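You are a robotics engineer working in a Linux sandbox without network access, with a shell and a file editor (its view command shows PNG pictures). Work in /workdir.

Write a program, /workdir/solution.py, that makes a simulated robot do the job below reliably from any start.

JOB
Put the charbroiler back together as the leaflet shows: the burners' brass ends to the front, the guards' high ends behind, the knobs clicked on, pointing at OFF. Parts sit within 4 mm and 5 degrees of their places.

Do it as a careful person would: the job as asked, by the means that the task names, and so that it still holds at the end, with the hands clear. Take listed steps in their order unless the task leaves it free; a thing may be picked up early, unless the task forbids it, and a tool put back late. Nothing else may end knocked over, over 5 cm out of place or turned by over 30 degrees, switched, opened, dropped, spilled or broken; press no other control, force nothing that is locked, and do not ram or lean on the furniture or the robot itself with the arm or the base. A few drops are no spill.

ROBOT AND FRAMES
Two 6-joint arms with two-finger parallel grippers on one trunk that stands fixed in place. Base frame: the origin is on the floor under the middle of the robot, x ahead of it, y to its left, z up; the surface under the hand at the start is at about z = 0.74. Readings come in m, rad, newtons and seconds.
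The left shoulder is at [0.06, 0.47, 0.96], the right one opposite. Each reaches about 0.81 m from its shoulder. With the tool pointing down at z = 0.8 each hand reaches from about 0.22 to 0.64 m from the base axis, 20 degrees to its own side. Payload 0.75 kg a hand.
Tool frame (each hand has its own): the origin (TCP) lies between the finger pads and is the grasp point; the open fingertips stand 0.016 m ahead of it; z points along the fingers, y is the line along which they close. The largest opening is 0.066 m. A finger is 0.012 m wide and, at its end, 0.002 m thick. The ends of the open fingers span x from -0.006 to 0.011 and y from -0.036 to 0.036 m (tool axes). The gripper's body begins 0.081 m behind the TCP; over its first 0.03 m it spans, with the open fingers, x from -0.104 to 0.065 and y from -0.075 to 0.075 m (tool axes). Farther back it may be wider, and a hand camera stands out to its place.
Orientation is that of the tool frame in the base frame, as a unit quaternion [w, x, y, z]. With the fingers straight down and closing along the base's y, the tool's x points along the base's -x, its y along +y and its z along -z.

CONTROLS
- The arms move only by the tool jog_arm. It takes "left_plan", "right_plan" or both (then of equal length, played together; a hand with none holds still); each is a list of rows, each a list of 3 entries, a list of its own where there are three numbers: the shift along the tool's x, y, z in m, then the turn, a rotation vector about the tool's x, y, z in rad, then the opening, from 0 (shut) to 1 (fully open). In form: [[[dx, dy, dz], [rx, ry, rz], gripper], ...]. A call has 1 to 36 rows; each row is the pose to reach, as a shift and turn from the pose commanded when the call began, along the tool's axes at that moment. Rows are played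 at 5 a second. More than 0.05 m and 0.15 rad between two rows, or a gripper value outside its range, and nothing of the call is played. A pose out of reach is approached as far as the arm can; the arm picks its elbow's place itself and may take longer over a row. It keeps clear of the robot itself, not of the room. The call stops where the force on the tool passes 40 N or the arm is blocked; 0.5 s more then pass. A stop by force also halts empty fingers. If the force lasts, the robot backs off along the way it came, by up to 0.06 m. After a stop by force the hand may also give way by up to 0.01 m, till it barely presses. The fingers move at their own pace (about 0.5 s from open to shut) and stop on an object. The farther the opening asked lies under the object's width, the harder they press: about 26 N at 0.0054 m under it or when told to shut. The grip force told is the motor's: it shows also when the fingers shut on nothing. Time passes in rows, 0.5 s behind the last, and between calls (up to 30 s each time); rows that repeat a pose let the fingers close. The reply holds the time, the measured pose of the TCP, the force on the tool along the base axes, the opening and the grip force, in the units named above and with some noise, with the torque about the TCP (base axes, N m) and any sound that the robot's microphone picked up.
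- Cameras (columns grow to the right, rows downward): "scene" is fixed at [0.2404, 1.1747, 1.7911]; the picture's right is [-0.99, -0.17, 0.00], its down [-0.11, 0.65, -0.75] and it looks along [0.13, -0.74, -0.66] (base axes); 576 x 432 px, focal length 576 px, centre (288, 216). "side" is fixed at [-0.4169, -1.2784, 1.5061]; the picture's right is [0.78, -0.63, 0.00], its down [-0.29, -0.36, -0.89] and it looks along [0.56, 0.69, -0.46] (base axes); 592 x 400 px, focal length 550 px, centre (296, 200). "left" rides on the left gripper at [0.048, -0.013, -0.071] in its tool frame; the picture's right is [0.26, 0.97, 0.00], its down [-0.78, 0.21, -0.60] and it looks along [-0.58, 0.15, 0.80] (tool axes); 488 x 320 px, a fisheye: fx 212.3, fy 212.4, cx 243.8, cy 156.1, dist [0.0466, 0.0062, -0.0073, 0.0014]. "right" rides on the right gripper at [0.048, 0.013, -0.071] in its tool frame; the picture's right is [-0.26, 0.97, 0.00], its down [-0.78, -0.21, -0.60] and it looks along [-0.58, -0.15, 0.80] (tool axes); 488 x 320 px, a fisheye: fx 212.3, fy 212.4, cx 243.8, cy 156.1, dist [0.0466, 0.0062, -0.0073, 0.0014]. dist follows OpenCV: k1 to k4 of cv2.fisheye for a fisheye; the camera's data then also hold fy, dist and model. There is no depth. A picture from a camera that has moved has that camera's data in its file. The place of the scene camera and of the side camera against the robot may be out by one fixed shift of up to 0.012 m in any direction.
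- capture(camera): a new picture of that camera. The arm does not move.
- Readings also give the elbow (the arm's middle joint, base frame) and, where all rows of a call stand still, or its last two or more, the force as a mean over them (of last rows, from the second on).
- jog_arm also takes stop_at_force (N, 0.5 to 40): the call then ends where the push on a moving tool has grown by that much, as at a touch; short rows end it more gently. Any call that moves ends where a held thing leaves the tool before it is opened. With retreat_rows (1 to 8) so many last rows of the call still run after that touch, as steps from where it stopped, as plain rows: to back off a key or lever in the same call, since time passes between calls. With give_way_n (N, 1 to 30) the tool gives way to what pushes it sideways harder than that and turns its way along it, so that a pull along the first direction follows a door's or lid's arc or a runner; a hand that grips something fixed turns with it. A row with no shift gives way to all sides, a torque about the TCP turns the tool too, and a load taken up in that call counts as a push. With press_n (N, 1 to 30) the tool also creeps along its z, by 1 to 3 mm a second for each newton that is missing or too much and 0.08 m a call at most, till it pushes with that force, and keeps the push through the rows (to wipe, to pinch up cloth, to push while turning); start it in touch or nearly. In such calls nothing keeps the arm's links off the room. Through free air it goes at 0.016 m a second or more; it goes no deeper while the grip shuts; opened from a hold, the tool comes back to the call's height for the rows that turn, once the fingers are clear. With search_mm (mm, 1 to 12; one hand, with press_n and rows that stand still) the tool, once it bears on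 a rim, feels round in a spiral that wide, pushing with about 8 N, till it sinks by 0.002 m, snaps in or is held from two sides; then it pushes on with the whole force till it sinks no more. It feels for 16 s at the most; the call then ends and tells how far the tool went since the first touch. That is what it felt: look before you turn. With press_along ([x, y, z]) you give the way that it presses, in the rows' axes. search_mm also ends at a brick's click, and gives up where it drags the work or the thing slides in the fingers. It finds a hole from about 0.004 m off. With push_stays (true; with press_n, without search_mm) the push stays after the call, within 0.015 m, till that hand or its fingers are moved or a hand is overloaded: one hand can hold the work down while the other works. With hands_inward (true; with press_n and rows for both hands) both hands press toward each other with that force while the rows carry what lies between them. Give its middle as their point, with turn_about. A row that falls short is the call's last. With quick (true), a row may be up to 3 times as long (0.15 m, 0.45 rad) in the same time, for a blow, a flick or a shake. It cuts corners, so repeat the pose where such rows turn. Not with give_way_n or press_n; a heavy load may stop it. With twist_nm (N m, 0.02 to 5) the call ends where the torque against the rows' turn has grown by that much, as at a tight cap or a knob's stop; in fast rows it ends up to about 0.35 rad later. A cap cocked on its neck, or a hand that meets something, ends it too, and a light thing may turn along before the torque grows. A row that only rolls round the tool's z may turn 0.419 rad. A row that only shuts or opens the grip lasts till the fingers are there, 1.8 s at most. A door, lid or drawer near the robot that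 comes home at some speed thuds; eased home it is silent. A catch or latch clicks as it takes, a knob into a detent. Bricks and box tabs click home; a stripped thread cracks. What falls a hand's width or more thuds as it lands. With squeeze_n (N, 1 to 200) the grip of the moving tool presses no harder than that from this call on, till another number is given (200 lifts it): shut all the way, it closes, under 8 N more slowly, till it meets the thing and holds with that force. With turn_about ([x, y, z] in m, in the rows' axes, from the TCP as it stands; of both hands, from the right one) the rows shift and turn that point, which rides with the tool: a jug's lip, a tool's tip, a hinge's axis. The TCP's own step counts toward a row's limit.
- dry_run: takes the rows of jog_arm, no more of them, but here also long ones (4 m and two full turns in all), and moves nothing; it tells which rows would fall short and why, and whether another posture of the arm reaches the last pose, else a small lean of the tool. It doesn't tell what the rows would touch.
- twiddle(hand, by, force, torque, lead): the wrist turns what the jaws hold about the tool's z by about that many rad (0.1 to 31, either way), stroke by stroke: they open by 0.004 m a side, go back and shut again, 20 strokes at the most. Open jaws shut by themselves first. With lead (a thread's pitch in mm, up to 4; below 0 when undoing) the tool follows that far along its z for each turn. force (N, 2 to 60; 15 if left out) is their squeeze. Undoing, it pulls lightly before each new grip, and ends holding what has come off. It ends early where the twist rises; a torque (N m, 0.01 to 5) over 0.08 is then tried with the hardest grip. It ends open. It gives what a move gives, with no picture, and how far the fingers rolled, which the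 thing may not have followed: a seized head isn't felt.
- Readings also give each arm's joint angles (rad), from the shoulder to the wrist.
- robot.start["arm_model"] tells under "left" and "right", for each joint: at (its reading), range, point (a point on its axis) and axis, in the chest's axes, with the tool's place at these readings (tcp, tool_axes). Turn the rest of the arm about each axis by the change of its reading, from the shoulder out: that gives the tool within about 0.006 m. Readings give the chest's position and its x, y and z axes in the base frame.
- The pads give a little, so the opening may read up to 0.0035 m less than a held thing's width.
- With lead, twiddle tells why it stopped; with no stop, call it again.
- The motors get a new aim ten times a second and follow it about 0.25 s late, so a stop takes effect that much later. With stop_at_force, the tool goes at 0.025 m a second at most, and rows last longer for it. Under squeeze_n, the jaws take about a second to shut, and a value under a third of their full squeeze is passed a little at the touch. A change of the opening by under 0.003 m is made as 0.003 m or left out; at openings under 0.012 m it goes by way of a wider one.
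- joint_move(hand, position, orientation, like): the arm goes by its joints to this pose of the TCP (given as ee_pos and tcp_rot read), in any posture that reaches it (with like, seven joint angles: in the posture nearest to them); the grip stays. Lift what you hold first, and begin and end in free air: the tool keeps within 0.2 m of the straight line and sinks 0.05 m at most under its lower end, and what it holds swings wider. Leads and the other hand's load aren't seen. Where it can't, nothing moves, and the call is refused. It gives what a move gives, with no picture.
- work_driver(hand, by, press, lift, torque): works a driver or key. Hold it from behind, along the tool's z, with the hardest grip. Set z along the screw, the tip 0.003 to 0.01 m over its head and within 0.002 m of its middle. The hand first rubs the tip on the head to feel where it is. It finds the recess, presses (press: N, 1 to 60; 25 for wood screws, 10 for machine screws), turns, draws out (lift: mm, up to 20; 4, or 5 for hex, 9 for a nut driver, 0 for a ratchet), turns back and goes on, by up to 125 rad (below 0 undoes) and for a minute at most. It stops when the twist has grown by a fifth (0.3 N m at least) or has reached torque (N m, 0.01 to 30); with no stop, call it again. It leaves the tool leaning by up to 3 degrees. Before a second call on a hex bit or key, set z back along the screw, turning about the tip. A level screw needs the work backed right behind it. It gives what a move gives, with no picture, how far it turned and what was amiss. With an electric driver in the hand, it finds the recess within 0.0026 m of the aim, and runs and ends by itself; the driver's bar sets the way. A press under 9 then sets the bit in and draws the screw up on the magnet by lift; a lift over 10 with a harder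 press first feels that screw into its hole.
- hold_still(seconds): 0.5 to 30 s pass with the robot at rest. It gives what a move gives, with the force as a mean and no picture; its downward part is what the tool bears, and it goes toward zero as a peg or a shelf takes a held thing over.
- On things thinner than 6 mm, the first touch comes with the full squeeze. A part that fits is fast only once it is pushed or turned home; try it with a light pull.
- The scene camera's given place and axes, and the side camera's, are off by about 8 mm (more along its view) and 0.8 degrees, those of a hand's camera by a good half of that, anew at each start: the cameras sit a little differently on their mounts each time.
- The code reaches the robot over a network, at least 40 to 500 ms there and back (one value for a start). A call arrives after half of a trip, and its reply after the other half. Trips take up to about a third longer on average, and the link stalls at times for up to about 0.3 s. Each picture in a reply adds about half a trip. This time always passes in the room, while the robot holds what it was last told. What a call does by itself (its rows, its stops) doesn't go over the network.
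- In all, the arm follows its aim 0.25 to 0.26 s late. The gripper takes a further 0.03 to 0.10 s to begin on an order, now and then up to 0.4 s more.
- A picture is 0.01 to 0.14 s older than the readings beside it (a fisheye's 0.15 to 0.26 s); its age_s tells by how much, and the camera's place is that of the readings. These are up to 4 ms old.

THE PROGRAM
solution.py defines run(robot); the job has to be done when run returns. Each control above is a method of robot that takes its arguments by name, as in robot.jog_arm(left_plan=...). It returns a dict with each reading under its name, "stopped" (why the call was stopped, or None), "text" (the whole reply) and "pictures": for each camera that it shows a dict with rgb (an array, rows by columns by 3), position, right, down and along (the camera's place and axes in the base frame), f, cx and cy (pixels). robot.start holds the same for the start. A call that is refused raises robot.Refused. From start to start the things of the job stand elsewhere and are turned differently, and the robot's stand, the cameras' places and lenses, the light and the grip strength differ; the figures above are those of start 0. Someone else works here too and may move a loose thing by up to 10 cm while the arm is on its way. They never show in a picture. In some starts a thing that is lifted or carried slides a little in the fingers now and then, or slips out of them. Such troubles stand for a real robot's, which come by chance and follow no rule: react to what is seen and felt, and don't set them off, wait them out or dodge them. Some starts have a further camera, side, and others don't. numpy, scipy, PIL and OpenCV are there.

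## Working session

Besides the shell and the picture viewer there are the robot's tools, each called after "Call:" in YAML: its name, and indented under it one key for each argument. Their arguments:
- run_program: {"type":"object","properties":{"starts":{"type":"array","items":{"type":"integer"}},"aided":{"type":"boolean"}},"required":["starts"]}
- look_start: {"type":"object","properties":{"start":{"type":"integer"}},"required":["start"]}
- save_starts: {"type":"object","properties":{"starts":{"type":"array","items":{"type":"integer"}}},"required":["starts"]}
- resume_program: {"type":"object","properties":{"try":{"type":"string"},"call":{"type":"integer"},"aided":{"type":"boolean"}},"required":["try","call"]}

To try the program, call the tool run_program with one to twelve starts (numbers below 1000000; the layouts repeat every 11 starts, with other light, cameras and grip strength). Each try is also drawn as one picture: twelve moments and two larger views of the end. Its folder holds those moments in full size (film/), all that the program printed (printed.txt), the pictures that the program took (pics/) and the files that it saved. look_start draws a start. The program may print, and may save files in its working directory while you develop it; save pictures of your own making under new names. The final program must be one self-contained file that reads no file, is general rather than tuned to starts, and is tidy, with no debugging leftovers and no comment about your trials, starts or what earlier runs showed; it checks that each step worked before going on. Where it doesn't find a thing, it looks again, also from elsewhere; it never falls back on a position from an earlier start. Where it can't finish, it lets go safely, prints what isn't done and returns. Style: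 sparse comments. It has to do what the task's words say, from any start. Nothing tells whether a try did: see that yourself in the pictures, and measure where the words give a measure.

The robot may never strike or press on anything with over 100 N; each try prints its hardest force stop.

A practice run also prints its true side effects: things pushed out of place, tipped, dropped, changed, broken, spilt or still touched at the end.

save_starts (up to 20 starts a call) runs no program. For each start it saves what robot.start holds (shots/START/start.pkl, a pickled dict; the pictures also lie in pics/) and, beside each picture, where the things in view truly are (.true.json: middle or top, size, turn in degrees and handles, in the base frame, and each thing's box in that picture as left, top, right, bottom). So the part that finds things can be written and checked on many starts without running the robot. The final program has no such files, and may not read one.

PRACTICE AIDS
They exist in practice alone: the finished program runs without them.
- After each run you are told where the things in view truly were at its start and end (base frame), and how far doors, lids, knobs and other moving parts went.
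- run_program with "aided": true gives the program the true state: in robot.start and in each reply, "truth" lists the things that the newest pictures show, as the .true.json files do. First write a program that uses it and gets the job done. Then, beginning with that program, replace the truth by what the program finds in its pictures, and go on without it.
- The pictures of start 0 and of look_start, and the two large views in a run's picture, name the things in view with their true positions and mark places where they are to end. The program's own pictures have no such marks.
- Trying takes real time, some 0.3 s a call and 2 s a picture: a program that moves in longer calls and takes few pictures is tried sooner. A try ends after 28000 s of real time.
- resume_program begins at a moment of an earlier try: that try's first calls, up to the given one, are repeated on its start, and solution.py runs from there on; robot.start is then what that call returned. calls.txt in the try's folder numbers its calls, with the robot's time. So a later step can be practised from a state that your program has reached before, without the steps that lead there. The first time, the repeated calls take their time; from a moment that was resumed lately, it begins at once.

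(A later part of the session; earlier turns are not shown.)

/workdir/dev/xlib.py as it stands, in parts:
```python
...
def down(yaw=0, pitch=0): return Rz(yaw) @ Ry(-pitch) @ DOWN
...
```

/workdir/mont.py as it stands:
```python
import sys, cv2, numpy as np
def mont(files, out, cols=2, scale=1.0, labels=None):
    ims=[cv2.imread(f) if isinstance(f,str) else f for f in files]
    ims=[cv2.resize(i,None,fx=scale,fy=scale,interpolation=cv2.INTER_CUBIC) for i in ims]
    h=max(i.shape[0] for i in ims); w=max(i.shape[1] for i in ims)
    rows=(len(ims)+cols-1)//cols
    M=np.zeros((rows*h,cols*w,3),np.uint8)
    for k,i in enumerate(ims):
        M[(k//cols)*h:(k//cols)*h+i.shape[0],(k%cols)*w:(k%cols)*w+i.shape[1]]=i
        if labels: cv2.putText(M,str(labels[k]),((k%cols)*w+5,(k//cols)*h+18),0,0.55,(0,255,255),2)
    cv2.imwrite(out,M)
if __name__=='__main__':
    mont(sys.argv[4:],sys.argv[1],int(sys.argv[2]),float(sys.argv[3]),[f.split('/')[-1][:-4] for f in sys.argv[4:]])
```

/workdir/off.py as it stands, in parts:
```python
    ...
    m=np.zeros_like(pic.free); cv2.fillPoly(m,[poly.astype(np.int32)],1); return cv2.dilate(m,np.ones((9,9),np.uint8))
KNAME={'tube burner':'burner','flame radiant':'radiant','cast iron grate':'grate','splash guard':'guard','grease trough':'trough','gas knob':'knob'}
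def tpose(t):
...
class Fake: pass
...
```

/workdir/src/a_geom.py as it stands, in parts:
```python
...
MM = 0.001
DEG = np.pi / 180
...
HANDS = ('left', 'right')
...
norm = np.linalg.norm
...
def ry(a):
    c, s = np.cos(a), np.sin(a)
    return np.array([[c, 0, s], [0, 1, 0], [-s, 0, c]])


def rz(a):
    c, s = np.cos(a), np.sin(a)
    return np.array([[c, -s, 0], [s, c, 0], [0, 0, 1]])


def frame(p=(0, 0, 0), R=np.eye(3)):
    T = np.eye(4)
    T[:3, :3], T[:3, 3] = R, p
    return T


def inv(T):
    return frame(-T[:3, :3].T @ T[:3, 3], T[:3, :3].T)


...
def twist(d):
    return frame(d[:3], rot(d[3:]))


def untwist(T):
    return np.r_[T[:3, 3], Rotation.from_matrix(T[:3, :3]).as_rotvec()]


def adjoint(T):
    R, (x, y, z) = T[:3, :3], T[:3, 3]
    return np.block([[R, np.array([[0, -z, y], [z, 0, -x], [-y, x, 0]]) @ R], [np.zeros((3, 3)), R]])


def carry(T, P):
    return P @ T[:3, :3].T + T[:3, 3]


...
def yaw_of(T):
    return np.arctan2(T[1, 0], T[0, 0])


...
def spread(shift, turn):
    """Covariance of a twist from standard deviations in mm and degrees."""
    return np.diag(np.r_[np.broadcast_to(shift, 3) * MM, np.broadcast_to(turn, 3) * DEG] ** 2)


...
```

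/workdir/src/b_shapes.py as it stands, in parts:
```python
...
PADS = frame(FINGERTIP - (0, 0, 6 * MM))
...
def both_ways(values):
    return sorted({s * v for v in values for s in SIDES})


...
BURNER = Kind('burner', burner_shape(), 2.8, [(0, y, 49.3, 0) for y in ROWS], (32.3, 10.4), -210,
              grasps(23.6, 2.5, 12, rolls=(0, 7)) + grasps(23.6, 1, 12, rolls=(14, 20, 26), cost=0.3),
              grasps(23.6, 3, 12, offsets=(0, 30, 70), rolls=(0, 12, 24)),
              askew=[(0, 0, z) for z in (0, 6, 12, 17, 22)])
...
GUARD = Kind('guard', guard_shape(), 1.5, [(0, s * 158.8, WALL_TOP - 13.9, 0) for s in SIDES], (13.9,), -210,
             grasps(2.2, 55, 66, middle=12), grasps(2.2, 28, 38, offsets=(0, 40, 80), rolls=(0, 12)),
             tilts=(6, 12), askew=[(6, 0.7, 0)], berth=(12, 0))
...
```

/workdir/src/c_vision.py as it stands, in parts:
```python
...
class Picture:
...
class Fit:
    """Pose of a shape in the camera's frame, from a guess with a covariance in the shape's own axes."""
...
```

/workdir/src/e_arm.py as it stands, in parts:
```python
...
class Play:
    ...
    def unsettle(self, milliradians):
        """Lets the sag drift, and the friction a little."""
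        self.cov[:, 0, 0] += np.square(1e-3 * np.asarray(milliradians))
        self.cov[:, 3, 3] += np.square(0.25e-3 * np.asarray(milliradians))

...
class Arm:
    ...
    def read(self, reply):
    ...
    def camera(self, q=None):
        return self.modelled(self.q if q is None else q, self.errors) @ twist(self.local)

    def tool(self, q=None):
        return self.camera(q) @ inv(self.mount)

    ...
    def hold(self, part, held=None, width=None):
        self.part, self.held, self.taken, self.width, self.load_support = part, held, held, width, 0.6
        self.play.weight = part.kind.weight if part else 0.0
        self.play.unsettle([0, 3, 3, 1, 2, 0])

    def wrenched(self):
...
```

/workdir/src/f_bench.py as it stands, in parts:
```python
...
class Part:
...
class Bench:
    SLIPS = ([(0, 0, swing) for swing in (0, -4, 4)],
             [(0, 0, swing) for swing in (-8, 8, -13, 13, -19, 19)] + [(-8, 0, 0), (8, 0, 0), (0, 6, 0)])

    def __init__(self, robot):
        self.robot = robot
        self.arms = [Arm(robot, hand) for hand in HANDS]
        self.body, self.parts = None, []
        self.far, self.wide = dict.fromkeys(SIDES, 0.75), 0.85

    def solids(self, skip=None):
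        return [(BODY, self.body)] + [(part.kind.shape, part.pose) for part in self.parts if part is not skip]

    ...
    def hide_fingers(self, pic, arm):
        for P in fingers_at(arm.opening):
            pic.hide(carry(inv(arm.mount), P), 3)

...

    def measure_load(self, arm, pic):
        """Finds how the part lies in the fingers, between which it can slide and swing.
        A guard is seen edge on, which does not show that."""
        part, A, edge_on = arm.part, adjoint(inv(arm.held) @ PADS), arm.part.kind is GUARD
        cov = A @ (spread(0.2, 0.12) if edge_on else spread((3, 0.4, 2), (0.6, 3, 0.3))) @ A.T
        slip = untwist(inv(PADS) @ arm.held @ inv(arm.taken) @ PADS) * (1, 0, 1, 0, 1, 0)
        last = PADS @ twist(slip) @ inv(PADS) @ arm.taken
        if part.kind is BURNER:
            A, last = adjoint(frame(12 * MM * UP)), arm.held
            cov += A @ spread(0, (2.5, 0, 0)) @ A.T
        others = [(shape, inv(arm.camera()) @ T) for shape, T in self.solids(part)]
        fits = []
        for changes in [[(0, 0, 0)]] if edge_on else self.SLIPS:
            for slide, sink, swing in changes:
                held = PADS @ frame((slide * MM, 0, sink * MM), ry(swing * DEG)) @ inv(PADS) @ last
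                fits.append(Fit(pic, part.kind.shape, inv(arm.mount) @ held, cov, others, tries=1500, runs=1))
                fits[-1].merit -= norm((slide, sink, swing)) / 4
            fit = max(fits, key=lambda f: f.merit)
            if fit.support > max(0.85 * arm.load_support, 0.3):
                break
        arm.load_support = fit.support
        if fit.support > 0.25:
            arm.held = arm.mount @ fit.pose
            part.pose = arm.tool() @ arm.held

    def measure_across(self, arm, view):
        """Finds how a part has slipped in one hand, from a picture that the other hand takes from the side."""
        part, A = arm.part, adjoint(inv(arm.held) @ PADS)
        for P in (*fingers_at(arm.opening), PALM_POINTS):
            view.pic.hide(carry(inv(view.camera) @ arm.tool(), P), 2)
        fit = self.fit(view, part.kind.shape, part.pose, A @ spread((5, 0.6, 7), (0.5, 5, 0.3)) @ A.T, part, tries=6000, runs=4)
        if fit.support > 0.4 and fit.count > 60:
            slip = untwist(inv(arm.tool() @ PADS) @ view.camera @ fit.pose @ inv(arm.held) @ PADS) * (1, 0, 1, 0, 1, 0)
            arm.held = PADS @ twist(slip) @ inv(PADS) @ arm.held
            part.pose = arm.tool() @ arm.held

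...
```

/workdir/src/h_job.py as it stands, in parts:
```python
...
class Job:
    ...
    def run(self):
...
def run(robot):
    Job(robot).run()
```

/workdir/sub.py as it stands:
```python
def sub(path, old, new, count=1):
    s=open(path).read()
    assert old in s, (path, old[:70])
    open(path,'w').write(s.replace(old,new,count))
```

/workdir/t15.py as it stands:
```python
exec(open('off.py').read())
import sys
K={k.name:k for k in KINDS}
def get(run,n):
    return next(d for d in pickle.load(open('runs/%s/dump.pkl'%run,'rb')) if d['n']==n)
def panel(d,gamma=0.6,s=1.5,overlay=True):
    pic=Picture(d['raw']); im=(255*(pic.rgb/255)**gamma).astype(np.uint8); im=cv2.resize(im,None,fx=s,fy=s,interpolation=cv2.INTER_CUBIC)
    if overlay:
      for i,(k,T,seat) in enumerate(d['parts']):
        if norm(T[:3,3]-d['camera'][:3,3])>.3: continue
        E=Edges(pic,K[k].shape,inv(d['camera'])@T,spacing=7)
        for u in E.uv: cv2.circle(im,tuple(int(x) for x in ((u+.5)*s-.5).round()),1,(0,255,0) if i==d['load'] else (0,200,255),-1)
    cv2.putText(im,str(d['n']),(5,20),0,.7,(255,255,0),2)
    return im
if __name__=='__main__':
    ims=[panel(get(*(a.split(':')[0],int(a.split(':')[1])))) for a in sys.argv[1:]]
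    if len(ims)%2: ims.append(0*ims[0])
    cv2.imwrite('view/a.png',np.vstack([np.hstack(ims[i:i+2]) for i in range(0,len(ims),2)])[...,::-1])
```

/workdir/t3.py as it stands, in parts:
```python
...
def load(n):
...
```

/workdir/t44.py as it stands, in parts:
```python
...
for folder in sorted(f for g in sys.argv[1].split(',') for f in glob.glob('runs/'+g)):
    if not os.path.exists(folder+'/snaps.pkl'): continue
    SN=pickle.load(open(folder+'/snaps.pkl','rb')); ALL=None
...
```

View /workdir/view/a.png

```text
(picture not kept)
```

```bash
cd /workdir && cat src/c_vision*
```

```text
# ---------------------------------------------------------------- fitting models to pictures

class Picture:
    def __init__(self, data):
        self.rgb = data['rgb'].astype(np.float32)
        self.grey = self.rgb.mean(2)
        self.focal = np.array([data['f'], data.get('fy', data['f'])])
        self.centre = np.array([data['cx'], data['cy']])
        self.dist = data['dist'] if data.get('model') == 'fisheye' else None
        axes = Rotation.from_matrix(np.array([data['right'], data['down'], data['along']]).T).as_matrix()
        self.pose = frame(data['position'], axes)
        self.free = np.zeros(self.grey.shape, np.uint8)
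        self.free[2:-2, 2:-2] = 1
        if self.dist is not None:
            v, u = np.indices(self.grey.shape)
            self.free[np.hypot(u - self.centre[0], v - self.centre[1]) > 0.485 * self.grey.shape[1]] = 0
        fine = np.abs(self.grey - cv2.GaussianBlur(self.grey, (0, 0), 1.5))
        self.layers = None
        self.noise = 1.5 * np.median(fine[self.free > 0]) + 0.2

    def project(self, P):
        if self.dist is None:
            return P[..., :2] / np.maximum(P[..., 2:], 1e-3) * self.focal + self.centre
        r = np.maximum(np.hypot(P[..., 0], P[..., 1]), 1e-9)
        a = np.minimum(np.arctan2(r, P[..., 2]), 1.5)
        k, a2 = self.dist, a * a
        scale = a * (1 + a2 * (k[0] + a2 * (k[1] + a2 * (k[2] + a2 * k[3])))) / r
        return P[..., :2] * scale[..., None] * self.focal + self.centre

    def tones(self):
        """Per pixel: log brightness, and how dark and how warm it is beside the pale table."""
        if self.layers is None:
            smooth = cv2.GaussianBlur(self.rgb, (0, 0), 0.7) + 4
            grey = smooth.mean(2)
            hue = (smooth[..., 0] - smooth[..., 2]) / grey
            seen = self.free > 0
            pale = np.percentile(grey[seen], 70)
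            neutral = np.median(hue[seen & (grey > pale)])
            dark = np.clip((0.6 - grey / pale) / 0.25, 0, 1)
            warm = np.clip((hue - neutral - 0.08) / 0.15, 0, 1) * np.clip((grey / pale - 0.2) / 0.1, 0, 1)
            warm = np.maximum(warm, np.clip((grey - 240) / 12, 0, 1))
            self.layers = np.dstack([np.log(grey), dark * (1 - warm), warm]).astype(np.float32)
        return self.layers

    def hide(self, P, margin):
        """Takes what lies behind points (in the camera's frame) out of the picture."""
        outline = cv2.convexHull(np.clip(self.project(P), -2000, 2000).astype(np.int32))
        cv2.fillConvexPoly(self.free, outline, 0)
        cv2.polylines(self.free, [outline], True, 0, 2 * margin)

    def read(self, layer, uv):
        grid = uv.reshape(-1, uv.shape[-2], 2).astype(np.float32)
        values = cv2.remap(layer, grid, None, cv2.INTER_LINEAR, borderMode=cv2.BORDER_REPLICATE)
        return values.reshape(uv.shape[:-1] + layer.shape[2:])

    def shows(self, uv):
        u, v = np.clip(np.rint(uv), 0, np.array(self.free.shape[::-1]) - 1).astype(int).reshape(-1, 2).T
        return self.free[v, u].reshape(uv.shape[:-1]) > 0


class Edges:
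    """The edges of a shape that a picture should show at pose T (shape to camera)."""

    def __init__(self, pic, shape, T, others=(), backlit=False, spacing=3.0):
        self.pic, self.shape = pic, shape
        eye = inv(T)[:3, 3]
        uv = pic.project(carry(T, shape.P))
        sight = eye - shape.P
        one, two = (shape.n1 * sight).sum(1) > 0, (shape.n2 * sight).sum(1) > 0
        facing = np.select([shape.kind == shape.ROUND, shape.kind == shape.MARK], [one != two, two], one | two)
        i = np.flatnonzero(facing & pic.shows(uv))
        cells = np.c_[shape.edge[i], uv[i] // spacing].astype(np.int64) @ (1 << 24, 1 << 12, 1)
        i = i[np.sort(np.unique(cells, return_index=True)[1])]
        lifted = shape.P[i] + shape.out[i] * 0.4 * MM
        hidden, backed = shape.crossed(lifted, eye) if len(i) else (np.zeros(0, bool),) * 2
        for other, pose in others:
            if len(i):
                into = inv(pose) @ T
                before, behind = other.crossed(carry(into, lifted), inv(pose)[:3, 3])
                hidden, backed = hidden | before, backed | behind
        rim = (one != two)[i] & ~backed & np.isin(shape.kind[i], (shape.CREASE, shape.ROUND))
        keep = ~hidden & (rim | (not shape.outline_only))
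        self.index, self.rim = i[keep], rim[keep]
        i = self.index
        kind, tone = shape.kind[i], shape.tone[i]
        self.sign = np.where(kind == shape.MARK, np.where(tone == 'white', -1, 1), self.rim & (tone == 'iron') & backlit)
        self.outward = np.where((kind == shape.MARK)[:, None], shape.n1[i], shape.out[i])
        self.edge = np.unique(shape.edge[i], return_inverse=True)[1]
        self.place(T)

    def __len__(self):
        return len(self.index)

    def place(self, T):
        P, R = self.shape.P[self.index], T[:3, :3]
        X = carry(T, P)
        self.uv = self.pic.project(X)
        slope = (self.pic.project(X[:, None] + 1e-5 * R.T) - self.uv[:, None]) / 1e-5
        self.along = unit(np.einsum('nk,nkc->nc', self.shape.T[self.index], slope))
        across = self.along[:, ::-1] * (1, -1)
        flip = np.einsum('nk,nkc,nc->n', self.outward, slope, across) < 0
        self.across = np.where(flip[:, None], -across, across)
        g = np.einsum('nkc,nc->nk', slope, self.across)
        self.J = np.c_[g, np.cross(P, g)]

    def evidence(self, reach, step):
        """Edge strength across each point, for offsets from -reach to reach pixels."""
        pad = int(round(3 / step))
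        offsets = np.arange(-int(reach / step) - pad, int(reach / step) + pad + 1) * step
        line = self.uv[:, None] + self.across[:, None] * offsets[:, None]
        band = line[:, None] + self.along[:, None, None] * np.arange(-3, 3.1, 1.5)[:, None, None]
        values = self.pic.read(self.pic.rgb, band).mean(1)
        first = gaussian_filter1d(values, 0.8 / step, axis=1, order=1) / step
        second = gaussian_filter1d(values - values.mean(1, keepdims=True), 1.0 / step, axis=1, order=2) / step ** 2
        strength = np.sqrt((first ** 2 + 1.5 * second ** 2).mean(2))
        signed = np.maximum(first.mean(2) * self.sign[:, None], 0)
        level = gaussian_filter1d(values.mean(2), 2 / step, axis=1)
        floor = 0.35 * self.pic.noise + 0.008 * level
        strength = np.where(self.sign[:, None] != 0, signed, strength)
        floor = np.where(self.sign[:, None] != 0, floor + 0.04 * level, floor)
        inner = slice(pad, -pad)
        return offsets[inner], strength[:, inner], floor[:, inner], self.pic.shows(line)[:, inner]

    def match(self, window):
        """Offset of the likeliest edge near each point, and how clear it is (0 to 1)."""
        d, s, floor, shown = self.evidence(2.5 * window + 0.5, 0.5)
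        peak = (s[:, 1:-1] >= s[:, :-2]) & (s[:, 1:-1] > s[:, 2:]) & shown[:, 1:-1]
        clear = (s ** 2 / (s ** 2 + 4 * floor ** 2))[:, 1:-1] * peak
        k = (clear * np.sqrt(s[:, 1:-1]) * np.exp(-0.5 * (d[1:-1] / window) ** 2)).argmax(1)
        n = np.arange(len(k))
        a, b, c = s[n, k], s[n, k + 1], s[n, k + 2]
        return d[k + 1] + np.clip(0.25 * (c - a) / np.maximum(2 * b - a - c, 1e-6), -0.25, 0.25), clear[n, k]

    def weights(self, offset, clear, window):
        """Inverse variances; the points of one edge share its error."""
        w = clear / (1 + (offset / window) ** 2) ** 2
        bias = 0.25 ** 2 + (0.2 * MM * norm(self.J[:, :3], axis=1)) ** 2
        return w / (0.7 ** 2 + np.bincount(self.edge, clear)[self.edge] * bias / 2)

    def search(self, cov, rng, tries):
        """Twists within the covariance that lay the edges best on those of the picture."""
        root = np.linalg.cholesky(cov + 1e-14 * np.eye(6))
        A = self.J @ root
        reach = int(np.clip(3 * np.percentile(norm(A, axis=1), 80), 5, 45))
        _, s, floor, shown = self.evidence(reach, 1.0)
        table = s ** 2 / (s ** 2 + 9 * floor ** 2) * np.clip(s / gaussian_filter1d(s + 1e-3, 2.5, axis=1), 0, 1.6)
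        table = (table - gaussian_filter1d(table, 6, axis=1)) * shown
        weight = 1 / np.sqrt(1 + np.bincount(self.edge)[self.edge] / 8)
        table = np.pad(table * weight[:, None], ((0, 0), (1, 1))).astype(np.float32)
        pick = rng.permutation(len(A))[:400]
        A, table = A[pick].astype(np.float32), table[pick]
        rows = np.arange(len(A)) * table.shape[1]
        gain = 60 / weight[pick].sum()
        sharp = A.T @ A / len(A)
        z = (rng.standard_normal((tries, 6)) * 1.2).astype(np.float32)
        z[0] = 0
        for blur, keep in ((2.5, 60), (1.6, 40), (1.0, 20), (0.6, 10), (0.6, 10)):
            soft = gaussian_filter1d(table, blur, axis=1).ravel() * max(blur, 1)
            columns = np.clip(z @ A.T + (reach + 1.5), 0, 2 * reach + 2).astype(np.int32)
            score = gain * soft[columns + rows].sum(1) - 0.5 * (z ** 2).sum(1)
            order = np.argsort(-score)
            best = []
            while len(order) and len(best) < keep:
                best.append(z[order[0]])
                gap = z[order] - best[-1]
                order = order[((gap @ sharp) * gap).sum(1) > (0.8 * blur) ** 2]
            best = np.array(best)
            jitter = np.linalg.cholesky(np.linalg.inv(sharp / (0.45 * blur) ** 2 + 2 * np.eye(6)))
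            z = np.vstack([best] * 60)
            z[len(best):] += rng.standard_normal((len(z) - len(best), 6)) @ jitter.T
        return best @ root.T


class Fit:
    """Pose of a shape in the camera's frame, from a guess with a covariance in the shape's own axes."""

    def __init__(self, pic, shape, guess, cov, others=(), backlit=False, tries=3000, runs=2):
        self.pose, self.cov, self.info = guess, cov, np.zeros((6, 6))
        self.count = self.support = self.rim_support = 0
        self.surprise, self.merit = 0.0, -np.inf
        self.pull = np.zeros(6)
        edges = Edges(pic, shape, guess, others, backlit)
        if len(edges) < 12:
            return
        starts = edges.search(cov, np.random.default_rng(0), tries)[:runs] if tries else np.zeros((1, 6))
        prior = np.linalg.inv(cov + 1e-14 * np.eye(6))
        for start in starts:
            T = guess @ twist(start)
            edges = Edges(pic, shape, T, others, backlit)
            if len(edges) < 12:
                continue
            for window in (2.0, 1.4, 1.0, 1.0):
                offset, clear = edges.match(window)
                away = untwist(inv(guess) @ T)
                step = np.zeros(6)
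                for _ in range(4):
                    w = edges.weights(offset - edges.J @ step, clear, window)
                    info = edges.J.T @ (edges.J * w[:, None])
                    step = np.linalg.solve(info + prior, edges.J.T @ (w * offset) - prior @ away)
                T = T @ twist(step)
                left = offset - edges.J @ step
                edges.place(T)
            away = untwist(inv(guess) @ T)
            hit = clear * np.exp(-0.5 * (left / 0.8) ** 2)
            share = 1 / np.sqrt(1 + np.bincount(edges.edge)[edges.edge] / 8)
            support = hit @ share / share.sum()
            merit = 80 * support - 0.5 * away @ prior @ away
            if merit > self.merit:
                self.pose, self.info, self.cov = T, info, np.linalg.inv(info + prior)
                self.count, self.support, self.merit = len(edges), support, merit
                self.rim_support = hit[edges.rim].mean() if edges.rim.any() else 0
                self.surprise, self.pull = away @ prior @ away, prior @ away
                self.edges, self.hit = edges, hit
```

```bash
cd /workdir && ls runs | grep -E "^0(2[6-9]|30)" | tr '\n' ' '; du -sh runs; cat off.py | head -30; cat > t45.py <<'EOF'
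# replay measure_load over recorded carries: python3 t45.py 'glob,glob' tag
exec(open('t15.py').read().split("if __name__")[0])
np.set_printoptions(precision=1,suppress=True,linewidth=200)
import time,os,glob
KN={'tube burner': 'burner', 'flame radiant': 'radiant', 'cast iron grate': 'grate', 'splash guard': 'guard', 'grease trough': 'trough', 'gas knob': 'knob'}
def carries(folder):
    SN=pickle.load(open(folder+'/snaps.pkl','rb')); ALL=pickle.load(open(folder+'/dump.pkl','rb')); cur=None
    for hand in HANDS:
        h=HANDS.index(hand); cur=[]
        for d in [d for d in ALL if d['hand']==hand]+[dict(load=None)]:
            if d['load'] is not None: cur.append(d)
            elif cur:
                S=[s for s in SN['snaps'] if cur[0]['n']<=s['n']<=cur[-1]['n'] and s['loads'][h] is not None]
                if S: yield SN['start'],S[0]['arms'][h],cur
                cur=[]
def err(d,kind,pose):
    mid=carry(d['W']@pose,(kind.shape.low+kind.shape.high)/2)
    c=[np.array(t['centre'])-mid for t in d['truth'] or [] if KN.get(t['name'])==kind.name]
    e=min(c,key=norm,default=np.full(3,np.nan))
    return e@rz(yaw_of(d['W']@pose))/MM if norm(e)<.04 else np.full(3,np.nan)
def replay(start,A,D):
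    r=Fake(); r.start=start; B=Bench(r); arm=B.arms[HANDS.index(D[0]['hand'])]; kind=K[D[0]['parts'][D[0]['load']][0]]
    part=Part(kind,np.eye(4)); arm.hold(part,A['taken'],A['width']); out=[]
    for d in D:
        B.body=d['body']; B.parts=[part if i==d['load'] else Part(K[k],T) for i,(k,T,_) in enumerate(d['parts'])]
        arm.mount,arm.opening=d['mount'],d['opening']; arm.camera=lambda q=None,d=d:d['camera']
        pic=Picture(d['raw']); B.hide_fingers(pic,arm); B.measure_load(arm,pic)
        pose=arm.tool()@arm.held
        out.append(dict(n=d['n'],e=err(d,kind,pose),old=err(d,kind,arm.tool()@d['held']),s=arm.load_support,held=arm.held,oldheld=d['held'],taken=A['taken'],near=norm(pose[:2,3]-d['body'][:2,3])<.27 and pose[2,3]>.79,still=err(d,kind,arm.tool()@A['taken'])))
    return kind.name,out
if __name__=='__main__':
    R=[]
    for folder in sorted(f for g in sys.argv[1].split(',') for f in glob.glob('runs/'+g)):
        if not os.path.exists(folder+'/snaps.pkl'): continue
        for start,A,D in carries(folder):
            name=D[0]['parts'][D[0]['load']][0]
            if name in os.environ.get('K','burner radiant grate trough knob') and D[0]['truth']: R.append((folder[5:],*replay(start,A,D)))
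    pickle.dump(R,open('view/loads_%s.pkl'%sys.argv[2],'wb')); print(len(R),'carries')
EOF
cat > t46.py <<'EOF'
# summary of replays: python3 t46.py tag [key]
import pickle,sys,glob,numpy as np
np.set_printoptions(precision=1,suppress=True,linewidth=200)
R=[r for f in sorted(glob.glob('view/loads_%s[ab].pkl'%sys.argv[1])) for r in pickle.load(open(f,'rb'))]
for key in sys.argv[2:] or ['e']:
  print(key)
  for kind in 'burner radiant grate trough knob'.split():
    E=np.array([o[key] for _,k,O in R if k==kind for o in O if o['near']]).reshape(-1,3); E=E[~np.isnan(E[:,0])]
    if not len(E): continue
    s=np.mean([o['s'] for _,k,O in R if k==kind for o in O])
    bad=[(run[:3]+run[9:],o['n'],o[key]) for run,k,O in R if k==kind for o in [max((o for o in O if o['near'] and not np.isnan(o[key][0])),key=lambda o:np.abs(o[key][[0,2]]).max(),default=None)] if o and np.abs(o[key][[0,2]]).max()>3.2]
    print(' ',kind,len(E),'s%.3f'%s,'rms',np.sqrt((E**2).mean(0)).round(2).tolist(),'p95',np.percentile(abs(E),95,axis=0),*['%s@%d%s'%b for b in bad[:7]],len(bad))
EOF
cat > loads.sh <<'EOF'
#!/bin/bash
OMP_NUM_THREADS=1 python3 t45.py '028*,030*' $1a & OMP_NUM_THREADS=1 python3 t45.py '029*' $1b; wait
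EOF
chmod +x loads.sh; time ./loads.sh v0; python3 t46.py v0 e old still
```

```text
026_start29 026_start31 026_start33 026_start34 027_start35 027_start36 027_start37 027_start38 028_start35 028_start36 028_start37 028_start39 029_start35 029_start40 029_start41 029_start42 029_start43 029_start44 029_start45 029_start49 030_start35 030_start41 030_start43 030_start46 030_start47 030_start48 6.4G	runs
import pickle, time, json, glob
for f in sorted(glob.glob('/workdir/src/*.py')): exec(compile(open(f).read(),f,'exec'))
from mont import mont
np.set_printoptions(precision=3, suppress=True, linewidth=170)
def draw(pic,items,s=2,gamma=.6):
    im=cv2.resize((255*(pic.rgb[...,::-1]/255)**gamma).astype(np.uint8),None,fx=s,fy=s,interpolation=cv2.INTER_CUBIC)
    for e,hit in items:
        for k,uv in enumerate(e.uv):
            h=1 if hit is None else hit[k]
            cv2.circle(im,tuple(np.rint(((uv+.5)*s-.5)*8).astype(int)),6,(0,255,0) if h>.4 else (0,0,255),-1,cv2.LINE_AA,3)
    return im
def darkmask(pic,hand):
    poly=np.array([[0,320],[0,205],[50,200],[171,122],[186,144],[164,320],[0,320],[408,320],[315,112],[315,84],[488,108],[488,320]])
    if hand=='left': poly=poly*[-1,1]+[487,0]+[-0,10]
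    m=np.zeros_like(pic.free); cv2.fillPoly(m,[poly.astype(np.int32)],1); return cv2.dilate(m,np.ones((9,9),np.uint8))
KNAME={'tube burner':'burner','flame radiant':'radiant','cast iron grate':'grate','splash guard':'guard','grease trough':'trough','gas knob':'knob'}
def tpose(t):
    k=KNAME[t['name']]; return k,flat(t['centre'][0],t['centre'][1],(t['yaw']+(0 if k=='trough' else 90))*DEG,t['foot_top_z'][0])
def truth(n):
    seen={}
    for f in glob.glob('/workdir/shots/%d/pics/*.true.json'%n):
        for t in json.load(open(f))['things']: seen[tuple(t['centre'])]=t
    return [tpose(t) for t in seen.values() if t['name'] in KNAME]
def views(run):
    st,log=pickle.load(open('/workdir/runs/%s/log.pkl'%run,'rb')); last=st; out=[]
    for e in log:
        if e[0]=='go': last=e[4]
        elif e[1] in HANDS: out.append((e[1],e[4]['pictures'][e[1]],last))
    return out
def surveys():
138 carries
170 carries
e
  burner 400 s0.551 rms [0.86, 0.79, 0.68] p95 [1.7 1.5 1.2] 0
  radiant 337 s0.792 rms [1.29, 0.77, 0.81] p95 [2.3 1.4 1.4] 02837@316[ 3.4  0.3 -1.1] 02941@218[-4.9 -0.8 -0.6] 2
  grate 423 s0.544 rms [1.79, 0.81, 1.11] p95 [2.7 1.6 2. ] 02839@388[-6.4 -0.1 -2.1] 03035@598[-6.5  0.4 -0.9] 02935@836[ 5.4  0.5 -1. ] 02941@409[18.9 -2.3  1. ] 02943@379[ 1.2 -0.4 -3.8] 02949@430[-0.9 -0.9 -3.7] 6
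  trough 111 s0.525 rms [5.66, 0.71, 1.95] p95 [13.5  1.2  4.2] 03043@860[23.4 -0.8  4.9] 03048@916[ 2.8 -0.   5. ] 02945@772[-3.4 -0.5 -4.3] 02949@817[ 2.3 -0.9  4.2] 4
  knob 98 s0.691 rms [0.78, 0.57, 0.69] p95 [1.4 1.  1.3] 0
old
  burner 400 s0.551 rms [0.85, 0.79, 0.68] p95 [1.7 1.5 1.2] 0
  radiant 337 s0.792 rms [1.29, 0.77, 0.81] p95 [2.3 1.4 1.4] 02837@316[ 3.4  0.3 -1.1] 02941@218[-4.9 -0.8 -0.6] 2
  grate 423 s0.544 rms [1.78, 0.81, 1.11] p95 [2.7 1.6 2. ] 02839@388[-6.4 -0.1 -2.1] 03035@598[-6.5  0.4 -0.9] 02935@836[ 5.5  0.5 -1. ] 02941@409[18.9 -2.3  1. ] 02943@379[ 1.2 -0.4 -3.8] 02949@430[-0.9 -0.9 -3.7] 6
  trough 111 s0.525 rms [5.69, 0.7, 1.98] p95 [13.5  1.2  4.2] 03041@885[-4.9 -0.2  0.4] 03043@860[23.4 -0.8  4.9] 03048@916[ 2.8 -0.   5. ] 02945@772[-3.4 -0.5 -4.3] 02949@817[ 2.3 -0.9  4.2] 5
  knob 98 s0.691 rms [0.77, 0.56, 0.68] p95 [1.4 1.  1.3] 0
still
  burner 400 s0.551 rms [0.91, 0.84, 1.29] p95 [1.7 1.6 2.7] 03047@93[ 0.4 -0.2 -3.5] 02941@75[-0.2  1.4 -3.3] 02943@135[-1.6 -1.3 -3.2] 3
  radiant 337 s0.792 rms [1.18, 0.82, 1.34] p95 [2.  1.5 2.4] 02837@387[1.  0.4 4.2] 03046@415[-0.4 -0.4 -3.9] 02935@331[-0.2 -0.8 -3.4] 02940@397[-1.2 -1.3  3.7] 02941@226[-1.4 -1.6 -6.2] 02943@355[-4.6  0.9 -1.4] 6
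  grate 423 s0.544 rms [1.97, 0.75, 1.53] p95 [2.5 1.5 3.6] 02836@541[-3.3  0.6 -0.5] 02839@394[-0.3  0.2 -5. ] 03035@647[-1.4 -0.  -3.6] 03041@455[ 0.3 -0.1 -3.6] 03043@490[ 2.  -1.6 -6.7] 02935@846[ 9.   1.  -3.3] 02941@409[18.5 -2.5 -5. ] 9
  trough 111 s0.525 rms [1.81, 0.57, 2.75] p95 [4.4 1.1 6.5] 02839@812[4.6 0.9 1.6] 03043@860[ 1.4 -0.7 11.4] 02944@839[1.3 0.8 4.6] 02945@776[-3.5 -0.3  5.8] 4
  knob 98 s0.691 rms [1.01, 0.7, 1.59] p95 [2.  1.3 3.3] 03041@959[0.7 0.2 3.6] 02942@875[ 0.6 -0.4 -4.1] 02944@863[ 1.3 -0.8  3.2] 3
real	4m22.661s
user	8m5.374s
sys	0m8.221s
```

```bash
cd /workdir && cat > e1.py <<'EOF'
from sub import sub
p='src/f_bench.py'
s=open(p).read()
a=s.index('    def measure_load'); b=s.index('    def measure_across')
s=s[:a]+'''    def measure_load(self, arm, pic):
        """Finds how the part lies in the fingers, between which it can sink and swing, and a burner roll.
        A guard is seen edge on, which does not show that."""
        part, edge_on, rolling = arm.part, arm.part.kind is GUARD, arm.part.kind is BURNER
        last, A = arm.slip() * (0, rolling, 1, rolling, 1, 0), adjoint(inv(arm.held) @ arm.pivot)
        cov = A @ (spread(0.2, 0.12) if edge_on else spread((1, 0.4, 2), (2.5 if rolling else 0.6, 3, 0.3))) @ A.T
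        others = [(shape, inv(arm.camera()) @ T) for shape, T in self.solids(part)]
        fits = []
        for changes in [[(0, 0)]] if edge_on else self.SLIPS:
            for sink, swing in changes:
                held = arm.slipped(last + (0, 0, sink * MM, 0, swing * DEG, 0))
                fits.append(Fit(pic, part.kind.shape, inv(arm.mount) @ held, cov, others, tries=1500, runs=1))
                fits[-1].merit -= np.hypot(sink, swing) / 4
            fit = max(fits, key=lambda f: f.merit)
            if fit.support > max(0.85 * arm.load_support, 0.3):
                break
        arm.load_support = fit.support
        if fit.support > 0.25:
            arm.held = arm.mount @ fit.pose
            part.pose = arm.tool() @ arm.held

'''+s[b:]
open(p,'w').write(s)
sub(p,'''    SLIPS = ([(0, 0, swing) for swing in (0, -4, 4)],
             [(0, 0, swing) for swing in (-8, 8, -13, 13, -19, 19)] + [(-8, 0, 0), (8, 0, 0), (0, 6, 0)])
''','''    SLIPS = [(0, 0), (0, -4), (0, 4)], [(0, swing) for swing in both_ways((8, 13, 19))] + [(-5, 0), (5, 0), (10, 0)]
''')
sub(p,'''        part, A = arm.part, adjoint(inv(arm.held) @ PADS)
        for P in (*fingers''','''        part, A = arm.part, adjoint(inv(arm.held) @ arm.pivot)
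        for P in (*fingers''')
sub(p,'''            slip = untwist(inv(arm.tool() @ PADS) @ view.camera @ fit.pose @ inv(arm.held) @ PADS) * (1, 0, 1, 0, 1, 0)
            arm.held = PADS @ twist(slip) @ inv(PADS) @ arm.held
''','''            arm.held = inv(arm.tool()) @ view.camera @ fit.pose
            arm.held = arm.slipped(arm.slip() * (0, 0, 1, 0, 1, 0))
''')
p='src/e_arm.py'
sub(p,'''        self.play.weight = part.kind.weight if part else 0.0
        self.play.unsettle([0, 3, 3, 1, 2, 0])
''','''        self.pivot = part and PADS @ frame(R=ry(np.arctan2(-held[0, 2], -held[2, 2])))
        self.play.weight = part.kind.weight if part else 0.0
        self.play.unsettle([0, 3, 3, 1, 2, 0])

    def slip(self):
        """How the load has moved since it was taken: about the pads, with z down."""
        return untwist(inv(self.pivot) @ self.held @ inv(self.taken) @ self.pivot)

    def slipped(self, slip):
        return self.pivot @ twist(slip) @ inv(self.pivot) @ self.taken
''')
EOF
PYTHONPATH=. python3 e1.py && sed -i 's/held=arm.held,oldheld/held=arm.held,slip=arm.slip() if hasattr(arm,"slip") else None,w=A["width"],oldheld/' t45.py && time ./loads.sh v1; python3 t46.py v1 e
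```

```text
138 carries
170 carries
e
  burner 399 s0.547 rms [0.76, 0.77, 0.63] p95 [1.5 1.4 1.2] 0
  radiant 337 s0.797 rms [1.14, 0.77, 0.79] p95 [2.  1.4 1.4] 02943@342[-4.6  0.6 -1.8] 1
  grate 423 s0.545 rms [1.71, 0.81, 1.02] p95 [2.1 1.6 1.8] 02935@841[ 7.7  0.1 -0.3] 02941@409[18.  -2.4  1.8] 2
  trough 111 s0.530 rms [1.78, 0.74, 1.67] p95 [4.3 1.2 3.3] 02839@812[4.9 1.1 0.7] 03043@806[-3.4 -2.3 -6.6] 03048@913[ 0.7 -0.7  3.5] 02944@839[3.7 0.8 1.6] 02945@772[-5.3 -0.4 -5.5] 5
  knob 98 s0.689 rms [0.78, 0.56, 0.69] p95 [1.3 1.  1.3] 0
real	4m1.865s
user	7m30.163s
sys	0m5.472s
```

```bash
cd /workdir && cat > t47.py <<'EOF'
import pickle,sys,glob,numpy as np
np.set_printoptions(precision=1,suppress=True,linewidth=200)
R=[r for f in sorted(glob.glob('view/loads_%s[ab].pkl'%sys.argv[1])) for r in pickle.load(open(f,'rb'))]
for kind in 'burner radiant grate trough knob'.split():
    S=sorted((round(O[0]['slip'][2]*1e3,1),run[:3]+run[9:],O[0]['n'],round(O[0]['w']*1e3)) for run,k,O in R if k==kind)
    print(kind,len(S),'sink p5/50/90',np.percentile([s[0] for s in S],[5,50,90]),[s for s in S if s[0]>2.5])
    L=sorted((round(np.diff([o['slip'][2] for o in O]).max()*1e3,1),run[:3]+run[9:],O[0]['n']) for run,k,O in R if k==kind and len(O)>1)
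    print('   later',[l for l in L if l[0]>3])
for run,k,O in R:
    if k=='trough':
        print(run,O[0]['n'],' '.join('(%.0f %.0f|%.0f %.0f %.0f)'%(o['e'][0],o['e'][2],o['slip'][0]*1e3,o['slip'][2]*1e3,np.degrees(o['slip'][4])) for o in O[:9]))
EOF
python3 t47.py v1
```

```text
burner 84 sink p5/50/90 [-1.1  0.5  1.3] []
   later [(np.float64(3.4), '02941', 60)]
radiant 74 sink p5/50/90 [-1.8 -0.7  0.4] []
   later [(np.float64(3.9), '03046', 413), (np.float64(6.4), '02941', 213)]
grate 102 sink p5/50/90 [-2.3 -0.9 -0. ] []
   later [(np.float64(3.7), '02839', 376), (np.float64(4.5), '03043', 477), (np.float64(4.6), '02941', 378), (np.float64(4.8), '02942', 384)]
trough 12 sink p5/50/90 [-1.4 -0.3  1.1] []
   later []
knob 36 sink p5/50/90 [-1.6 -0.6  0.6] [(np.float64(11.0), '03041', 985, 33)]
   later [(np.float64(3.7), '02942', 857), (np.float64(5.0), '03046', 956)]
028_start36 807 (0 0|0 -1 -0) (1 -0|0 -1 -1) (1 0|0 -1 -1) (1 1|-0 -1 -1) (1 1|-0 -1 -1) (1 0|-0 -1 -1) (1 1|-1 0 -1)
028_start37 845 (1 -0|0 1 -1) (-0 0|0 1 -1) (-0 1|0 1 -0) (3 2|2 1 0) (-1 2|-0 1 0) (0 1|0 1 -1) (0 1|0 1 -0) (-2 -1|-1 3 -3) (-2 -1|-1 3 -4)
028_start39 799 (3 -2|1 -1 -0) (3 0|2 -1 -1) (3 1|2 -1 -1) (2 1|2 -1 -1) (4 1|-0 -0 -1) (5 1|-0 -0 -1)
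030_start35 944 (-1 -6|-1 -1 -5) (-0 -0|-1 -0 -1) (0 1|-0 0 -1) (-1 0|-1 -0 -1) (-1 0|-1 -0 -1) (-1 -0|-1 -0 -1) (-1 1|-1 0 -1) (-1 0|-1 0 -1) (1 1|1 2 -2)
030_start41 860 (-2 1|-1 1 -1) (-0 0|-1 1 -1) (0 1|-1 2 -1) (-0 1|-1 1 -1) (0 1|-1 2 -1) (0 0|-1 2 -2) (-0 1|-1 2 -1) (-0 -1|-1 1 -2) (1 1|-1 2 -2)
030_start43 797 (-0 -2|0 0 -2) (-2 1|0 1 3) (-1 1|0 1 3) (-2 -0|-0 1 2) (-3 -7|-1 0 -3) (-4 -5|-1 1 -3) (-2 1|-0 1 3) (-1 2|-0 1 3) (-1 1|0 1 3)
030_start46 860 (1 -0|0 -0 -0) (-1 1|0 0 -0) (-0 1|-0 -0 -0) (-1 0|-0 -0 -0) (-1 2|-0 0 -0) (-1 1|-0 -0 -0) (-1 1|-0 -0 -0) (0 2|-0 -0 1)
030_start48 888 (-0 0|-0 1 -1) (-1 0|-0 1 -1) (-1 0|-0 1 -1) (0 3|1 1 1) (-1 1|-0 1 -1) (-0 3|0 1 1) (-1 1|-0 1 -1) (1 3|0 1 1) (-1 0|-0 0 -1)
029_start42 789 (-2 1|-1 -0 -1) (-1 1|-0 -1 -0) (-1 0|-0 -2 -0) (-1 0|-0 -1 -0) (-1 1|-0 -1 -0) (-1 1|-0 -2 -0) (-1 1|-0 -1 -0) (-1 1|-0 -1 -0) (-1 1|-0 -1 -0)
029_start44 808 (1 0|1 -1 -1) (0 1|2 0 -1) (1 1|2 -0 -1) (1 1|2 -1 -1) (1 1|2 -0 -1) (1 0|2 -0 -1) (1 1|2 -0 -1) (1 1|2 0 -1) (1 1|2 -0 -1)
029_start45 760 (-0 5|2 -1 4) (-5 -5|0 -4 -5) (-4 -2|1 -4 -2) (-4 -1|0 -3 -1) (-3 3|1 -2 2) (-5 -6|0 -5 -5) (-4 1|-0 -3 -2)
029_start49 780 (0 0|0 2 -1) (0 1|0 2 -0) (-1 0|-0 1 -0) (-1 1|-0 2 -0) (-1 0|0 1 -0) (-0 0|0 1 -0) (-1 1|-0 2 -0) (-1 1|0 2 -0) (-0 1|0 2 -0)
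```

```bash
cd /workdir && cat > e1.py <<'EOF'
from sub import sub
p='src/f_bench.py'
sub(p,'''                fits.append(Fit(pic, part.kind.shape, inv(arm.mount) @ held, cov, others, tries=1500, runs=1))
                fits[-1].merit -= np.hypot(sink, swing) / 4
''','''                fits.append(Fit(pic, part.kind.shape, inv(arm.mount) @ held, loose if fits else firm, others, tries=1500, runs=1))
                fits[-1].merit -= np.hypot(sink, swing) / 4 + 2.5 * (len(fits) > 1)
''')
sub(p,'''        cov = A @ (spread(0.2, 0.12) if edge_on else spread((1, 0.4, 2), (2.5 if rolling else 0.6, 3, 0.3))) @ A.T
''','''        loose = A @ spread((1, 0.4, 2), (2.5 if rolling else 0.6, 3, 0.3)) @ A.T
        firm = A @ (spread(0.2, 0.12) if edge_on else spread((0.8, 0.4, 0.8), (1.5 if rolling else 0.6, 0.8, 0.3))) @ A.T
''')
sub(p,"SLIPS = [(0, 0), (0, -4), (0, 4)]","SLIPS = [(0, 0), (1, -3), (1, 3)]")
EOF
PYTHONPATH=. python3 e1.py && time ./loads.sh v2; python3 t46.py v2 e; python3 t47.py v2 | tail -12
```

```text
138 carries
170 carries
e
  burner 398 s0.543 rms [0.75, 0.78, 0.63] p95 [1.4 1.4 1.2] 0
  radiant 337 s0.796 rms [1.14, 0.77, 0.77] p95 [2.  1.4 1.4] 02943@342[-4.5  0.6 -1.8] 1
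  grate 423 s0.542 rms [1.7, 0.82, 0.94] p95 [2.  1.6 1.6] 02836@541[-3.2  0.7 -1.1] 02935@855[ 9.   0.6 -0.4] 02941@409[18.  -2.4  1.8] 02949@435[-0.6 -0.6 -3.5] 4
  trough 111 s0.526 rms [1.81, 0.74, 1.58] p95 [4.7 1.2 3.2] 02839@812[4.9 1.2 0.7] 03048@923[ 0.5 -0.3  3.4] 02945@770[-6.  -0.7 -6. ] 3
  knob 98 s0.686 rms [0.79, 0.56, 0.65] p95 [1.3 1.  1.2] 0
028_start36 807 (0 0|0 -1 -0) (1 0|0 -1 -1) (1 0|0 -1 -1) (1 1|0 -1 -1) (1 1|-0 -1 -1) (1 1|-0 -1 -1) (1 1|-0 -0 -1)
028_start37 845 (1 -0|0 0 -1) (-0 0|0 1 -1) (-0 0|0 1 -1) (0 1|0 1 -1) (-1 1|0 1 -0) (0 1|0 1 -0) (-0 2|-0 1 -0) (-0 2|-0 1 0) (-1 1|-0 1 -0)
028_start39 799 (3 -1|1 -1 -0) (3 0|1 -1 -1) (3 1|1 -1 -1) (3 1|1 -0 -1) (4 1|0 -0 -1) (5 1|-0 -0 -1)
030_start35 944 (0 -1|-1 -1 -1) (-0 -0|-1 -0 -1) (0 1|-1 -0 -1) (-1 0|-1 -0 -1) (-1 0|-1 -0 -0) (-1 -0|-1 -0 -1) (-1 1|-1 0 -1) (-1 0|-1 0 -1) (1 2|1 2 -2)
030_start41 860 (-2 1|-1 0 -1) (-0 0|-1 1 -1) (0 1|-1 2 -1) (-0 1|-1 2 -1) (0 1|-1 2 -1) (-0 0|-1 2 -2) (-0 1|-1 2 -1) (-0 -1|-1 1 -2) (1 1|-1 1 -2)
030_start43 797 (-0 -2|0 0 -2) (-2 1|0 1 3) (-1 1|0 1 3) (-1 2|0 1 3) (-1 2|0 1 3) (-2 1|0 2 3) (-2 1|0 1 3) (-2 1|-0 1 3) (-1 1|0 1 3)
030_start46 860 (1 -0|0 -0 -0) (-1 1|0 0 -0) (-0 1|-0 -0 -0) (-1 0|-0 -0 -0) (-1 2|-0 0 -0) (-1 1|-0 -0 -0) (-1 1|-0 -0 -0) (-0 1|-0 -0 0)
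030_start48 888 (-0 0|-0 1 -1) (-1 1|-0 1 -1) (-1 0|-0 1 -1) (-1 0|-0 0 -1) (-1 0|-0 0 -1) (-1 0|-0 1 -1) (-1 0|-0 1 -1) (-0 1|0 0 -1) (-1 0|-0 0 -1)
029_start42 789 (-2 1|-0 -0 -1) (-1 1|-0 -1 -0) (-1 0|-0 -1 -0) (-1 0|-0 -1 -0) (-1 1|-0 -1 -0) (-1 1|-0 -2 -0) (-1 1|-0 -1 -0) (-1 1|-0 -1 -0) (-1 1|-0 -1 -0)
029_start44 808 (1 0|1 -1 -1) (1 1|2 -0 -1) (1 1|2 -0 -1) (1 1|2 -0 -1) (1 1|2 -0 -1) (1 0|2 -0 -1) (1 1|2 -0 -1) (1 1|2 0 -1) (1 1|2 -0 -1)
029_start45 760 (-3 -6|0 -5 -4) (-5 -6|0 -5 -5) (-5 -5|0 -4 -5) (-5 -5|0 -4 -4) (-6 -6|0 -4 -6) (-6 -6|0 -4 -6) (-4 1|-0 -3 -2)
029_start49 780 (0 0|0 2 -1) (-0 1|0 2 -1) (-1 0|-0 1 -0) (-0 1|-0 1 -0) (-1 0|0 1 -0) (-1 0|0 1 -0) (-1 1|-0 2 -0) (-1 0|0 2 -0) (-0 1|0 2 -0)
real	4m13.836s
user	7m58.778s
sys	0m4.593s
```

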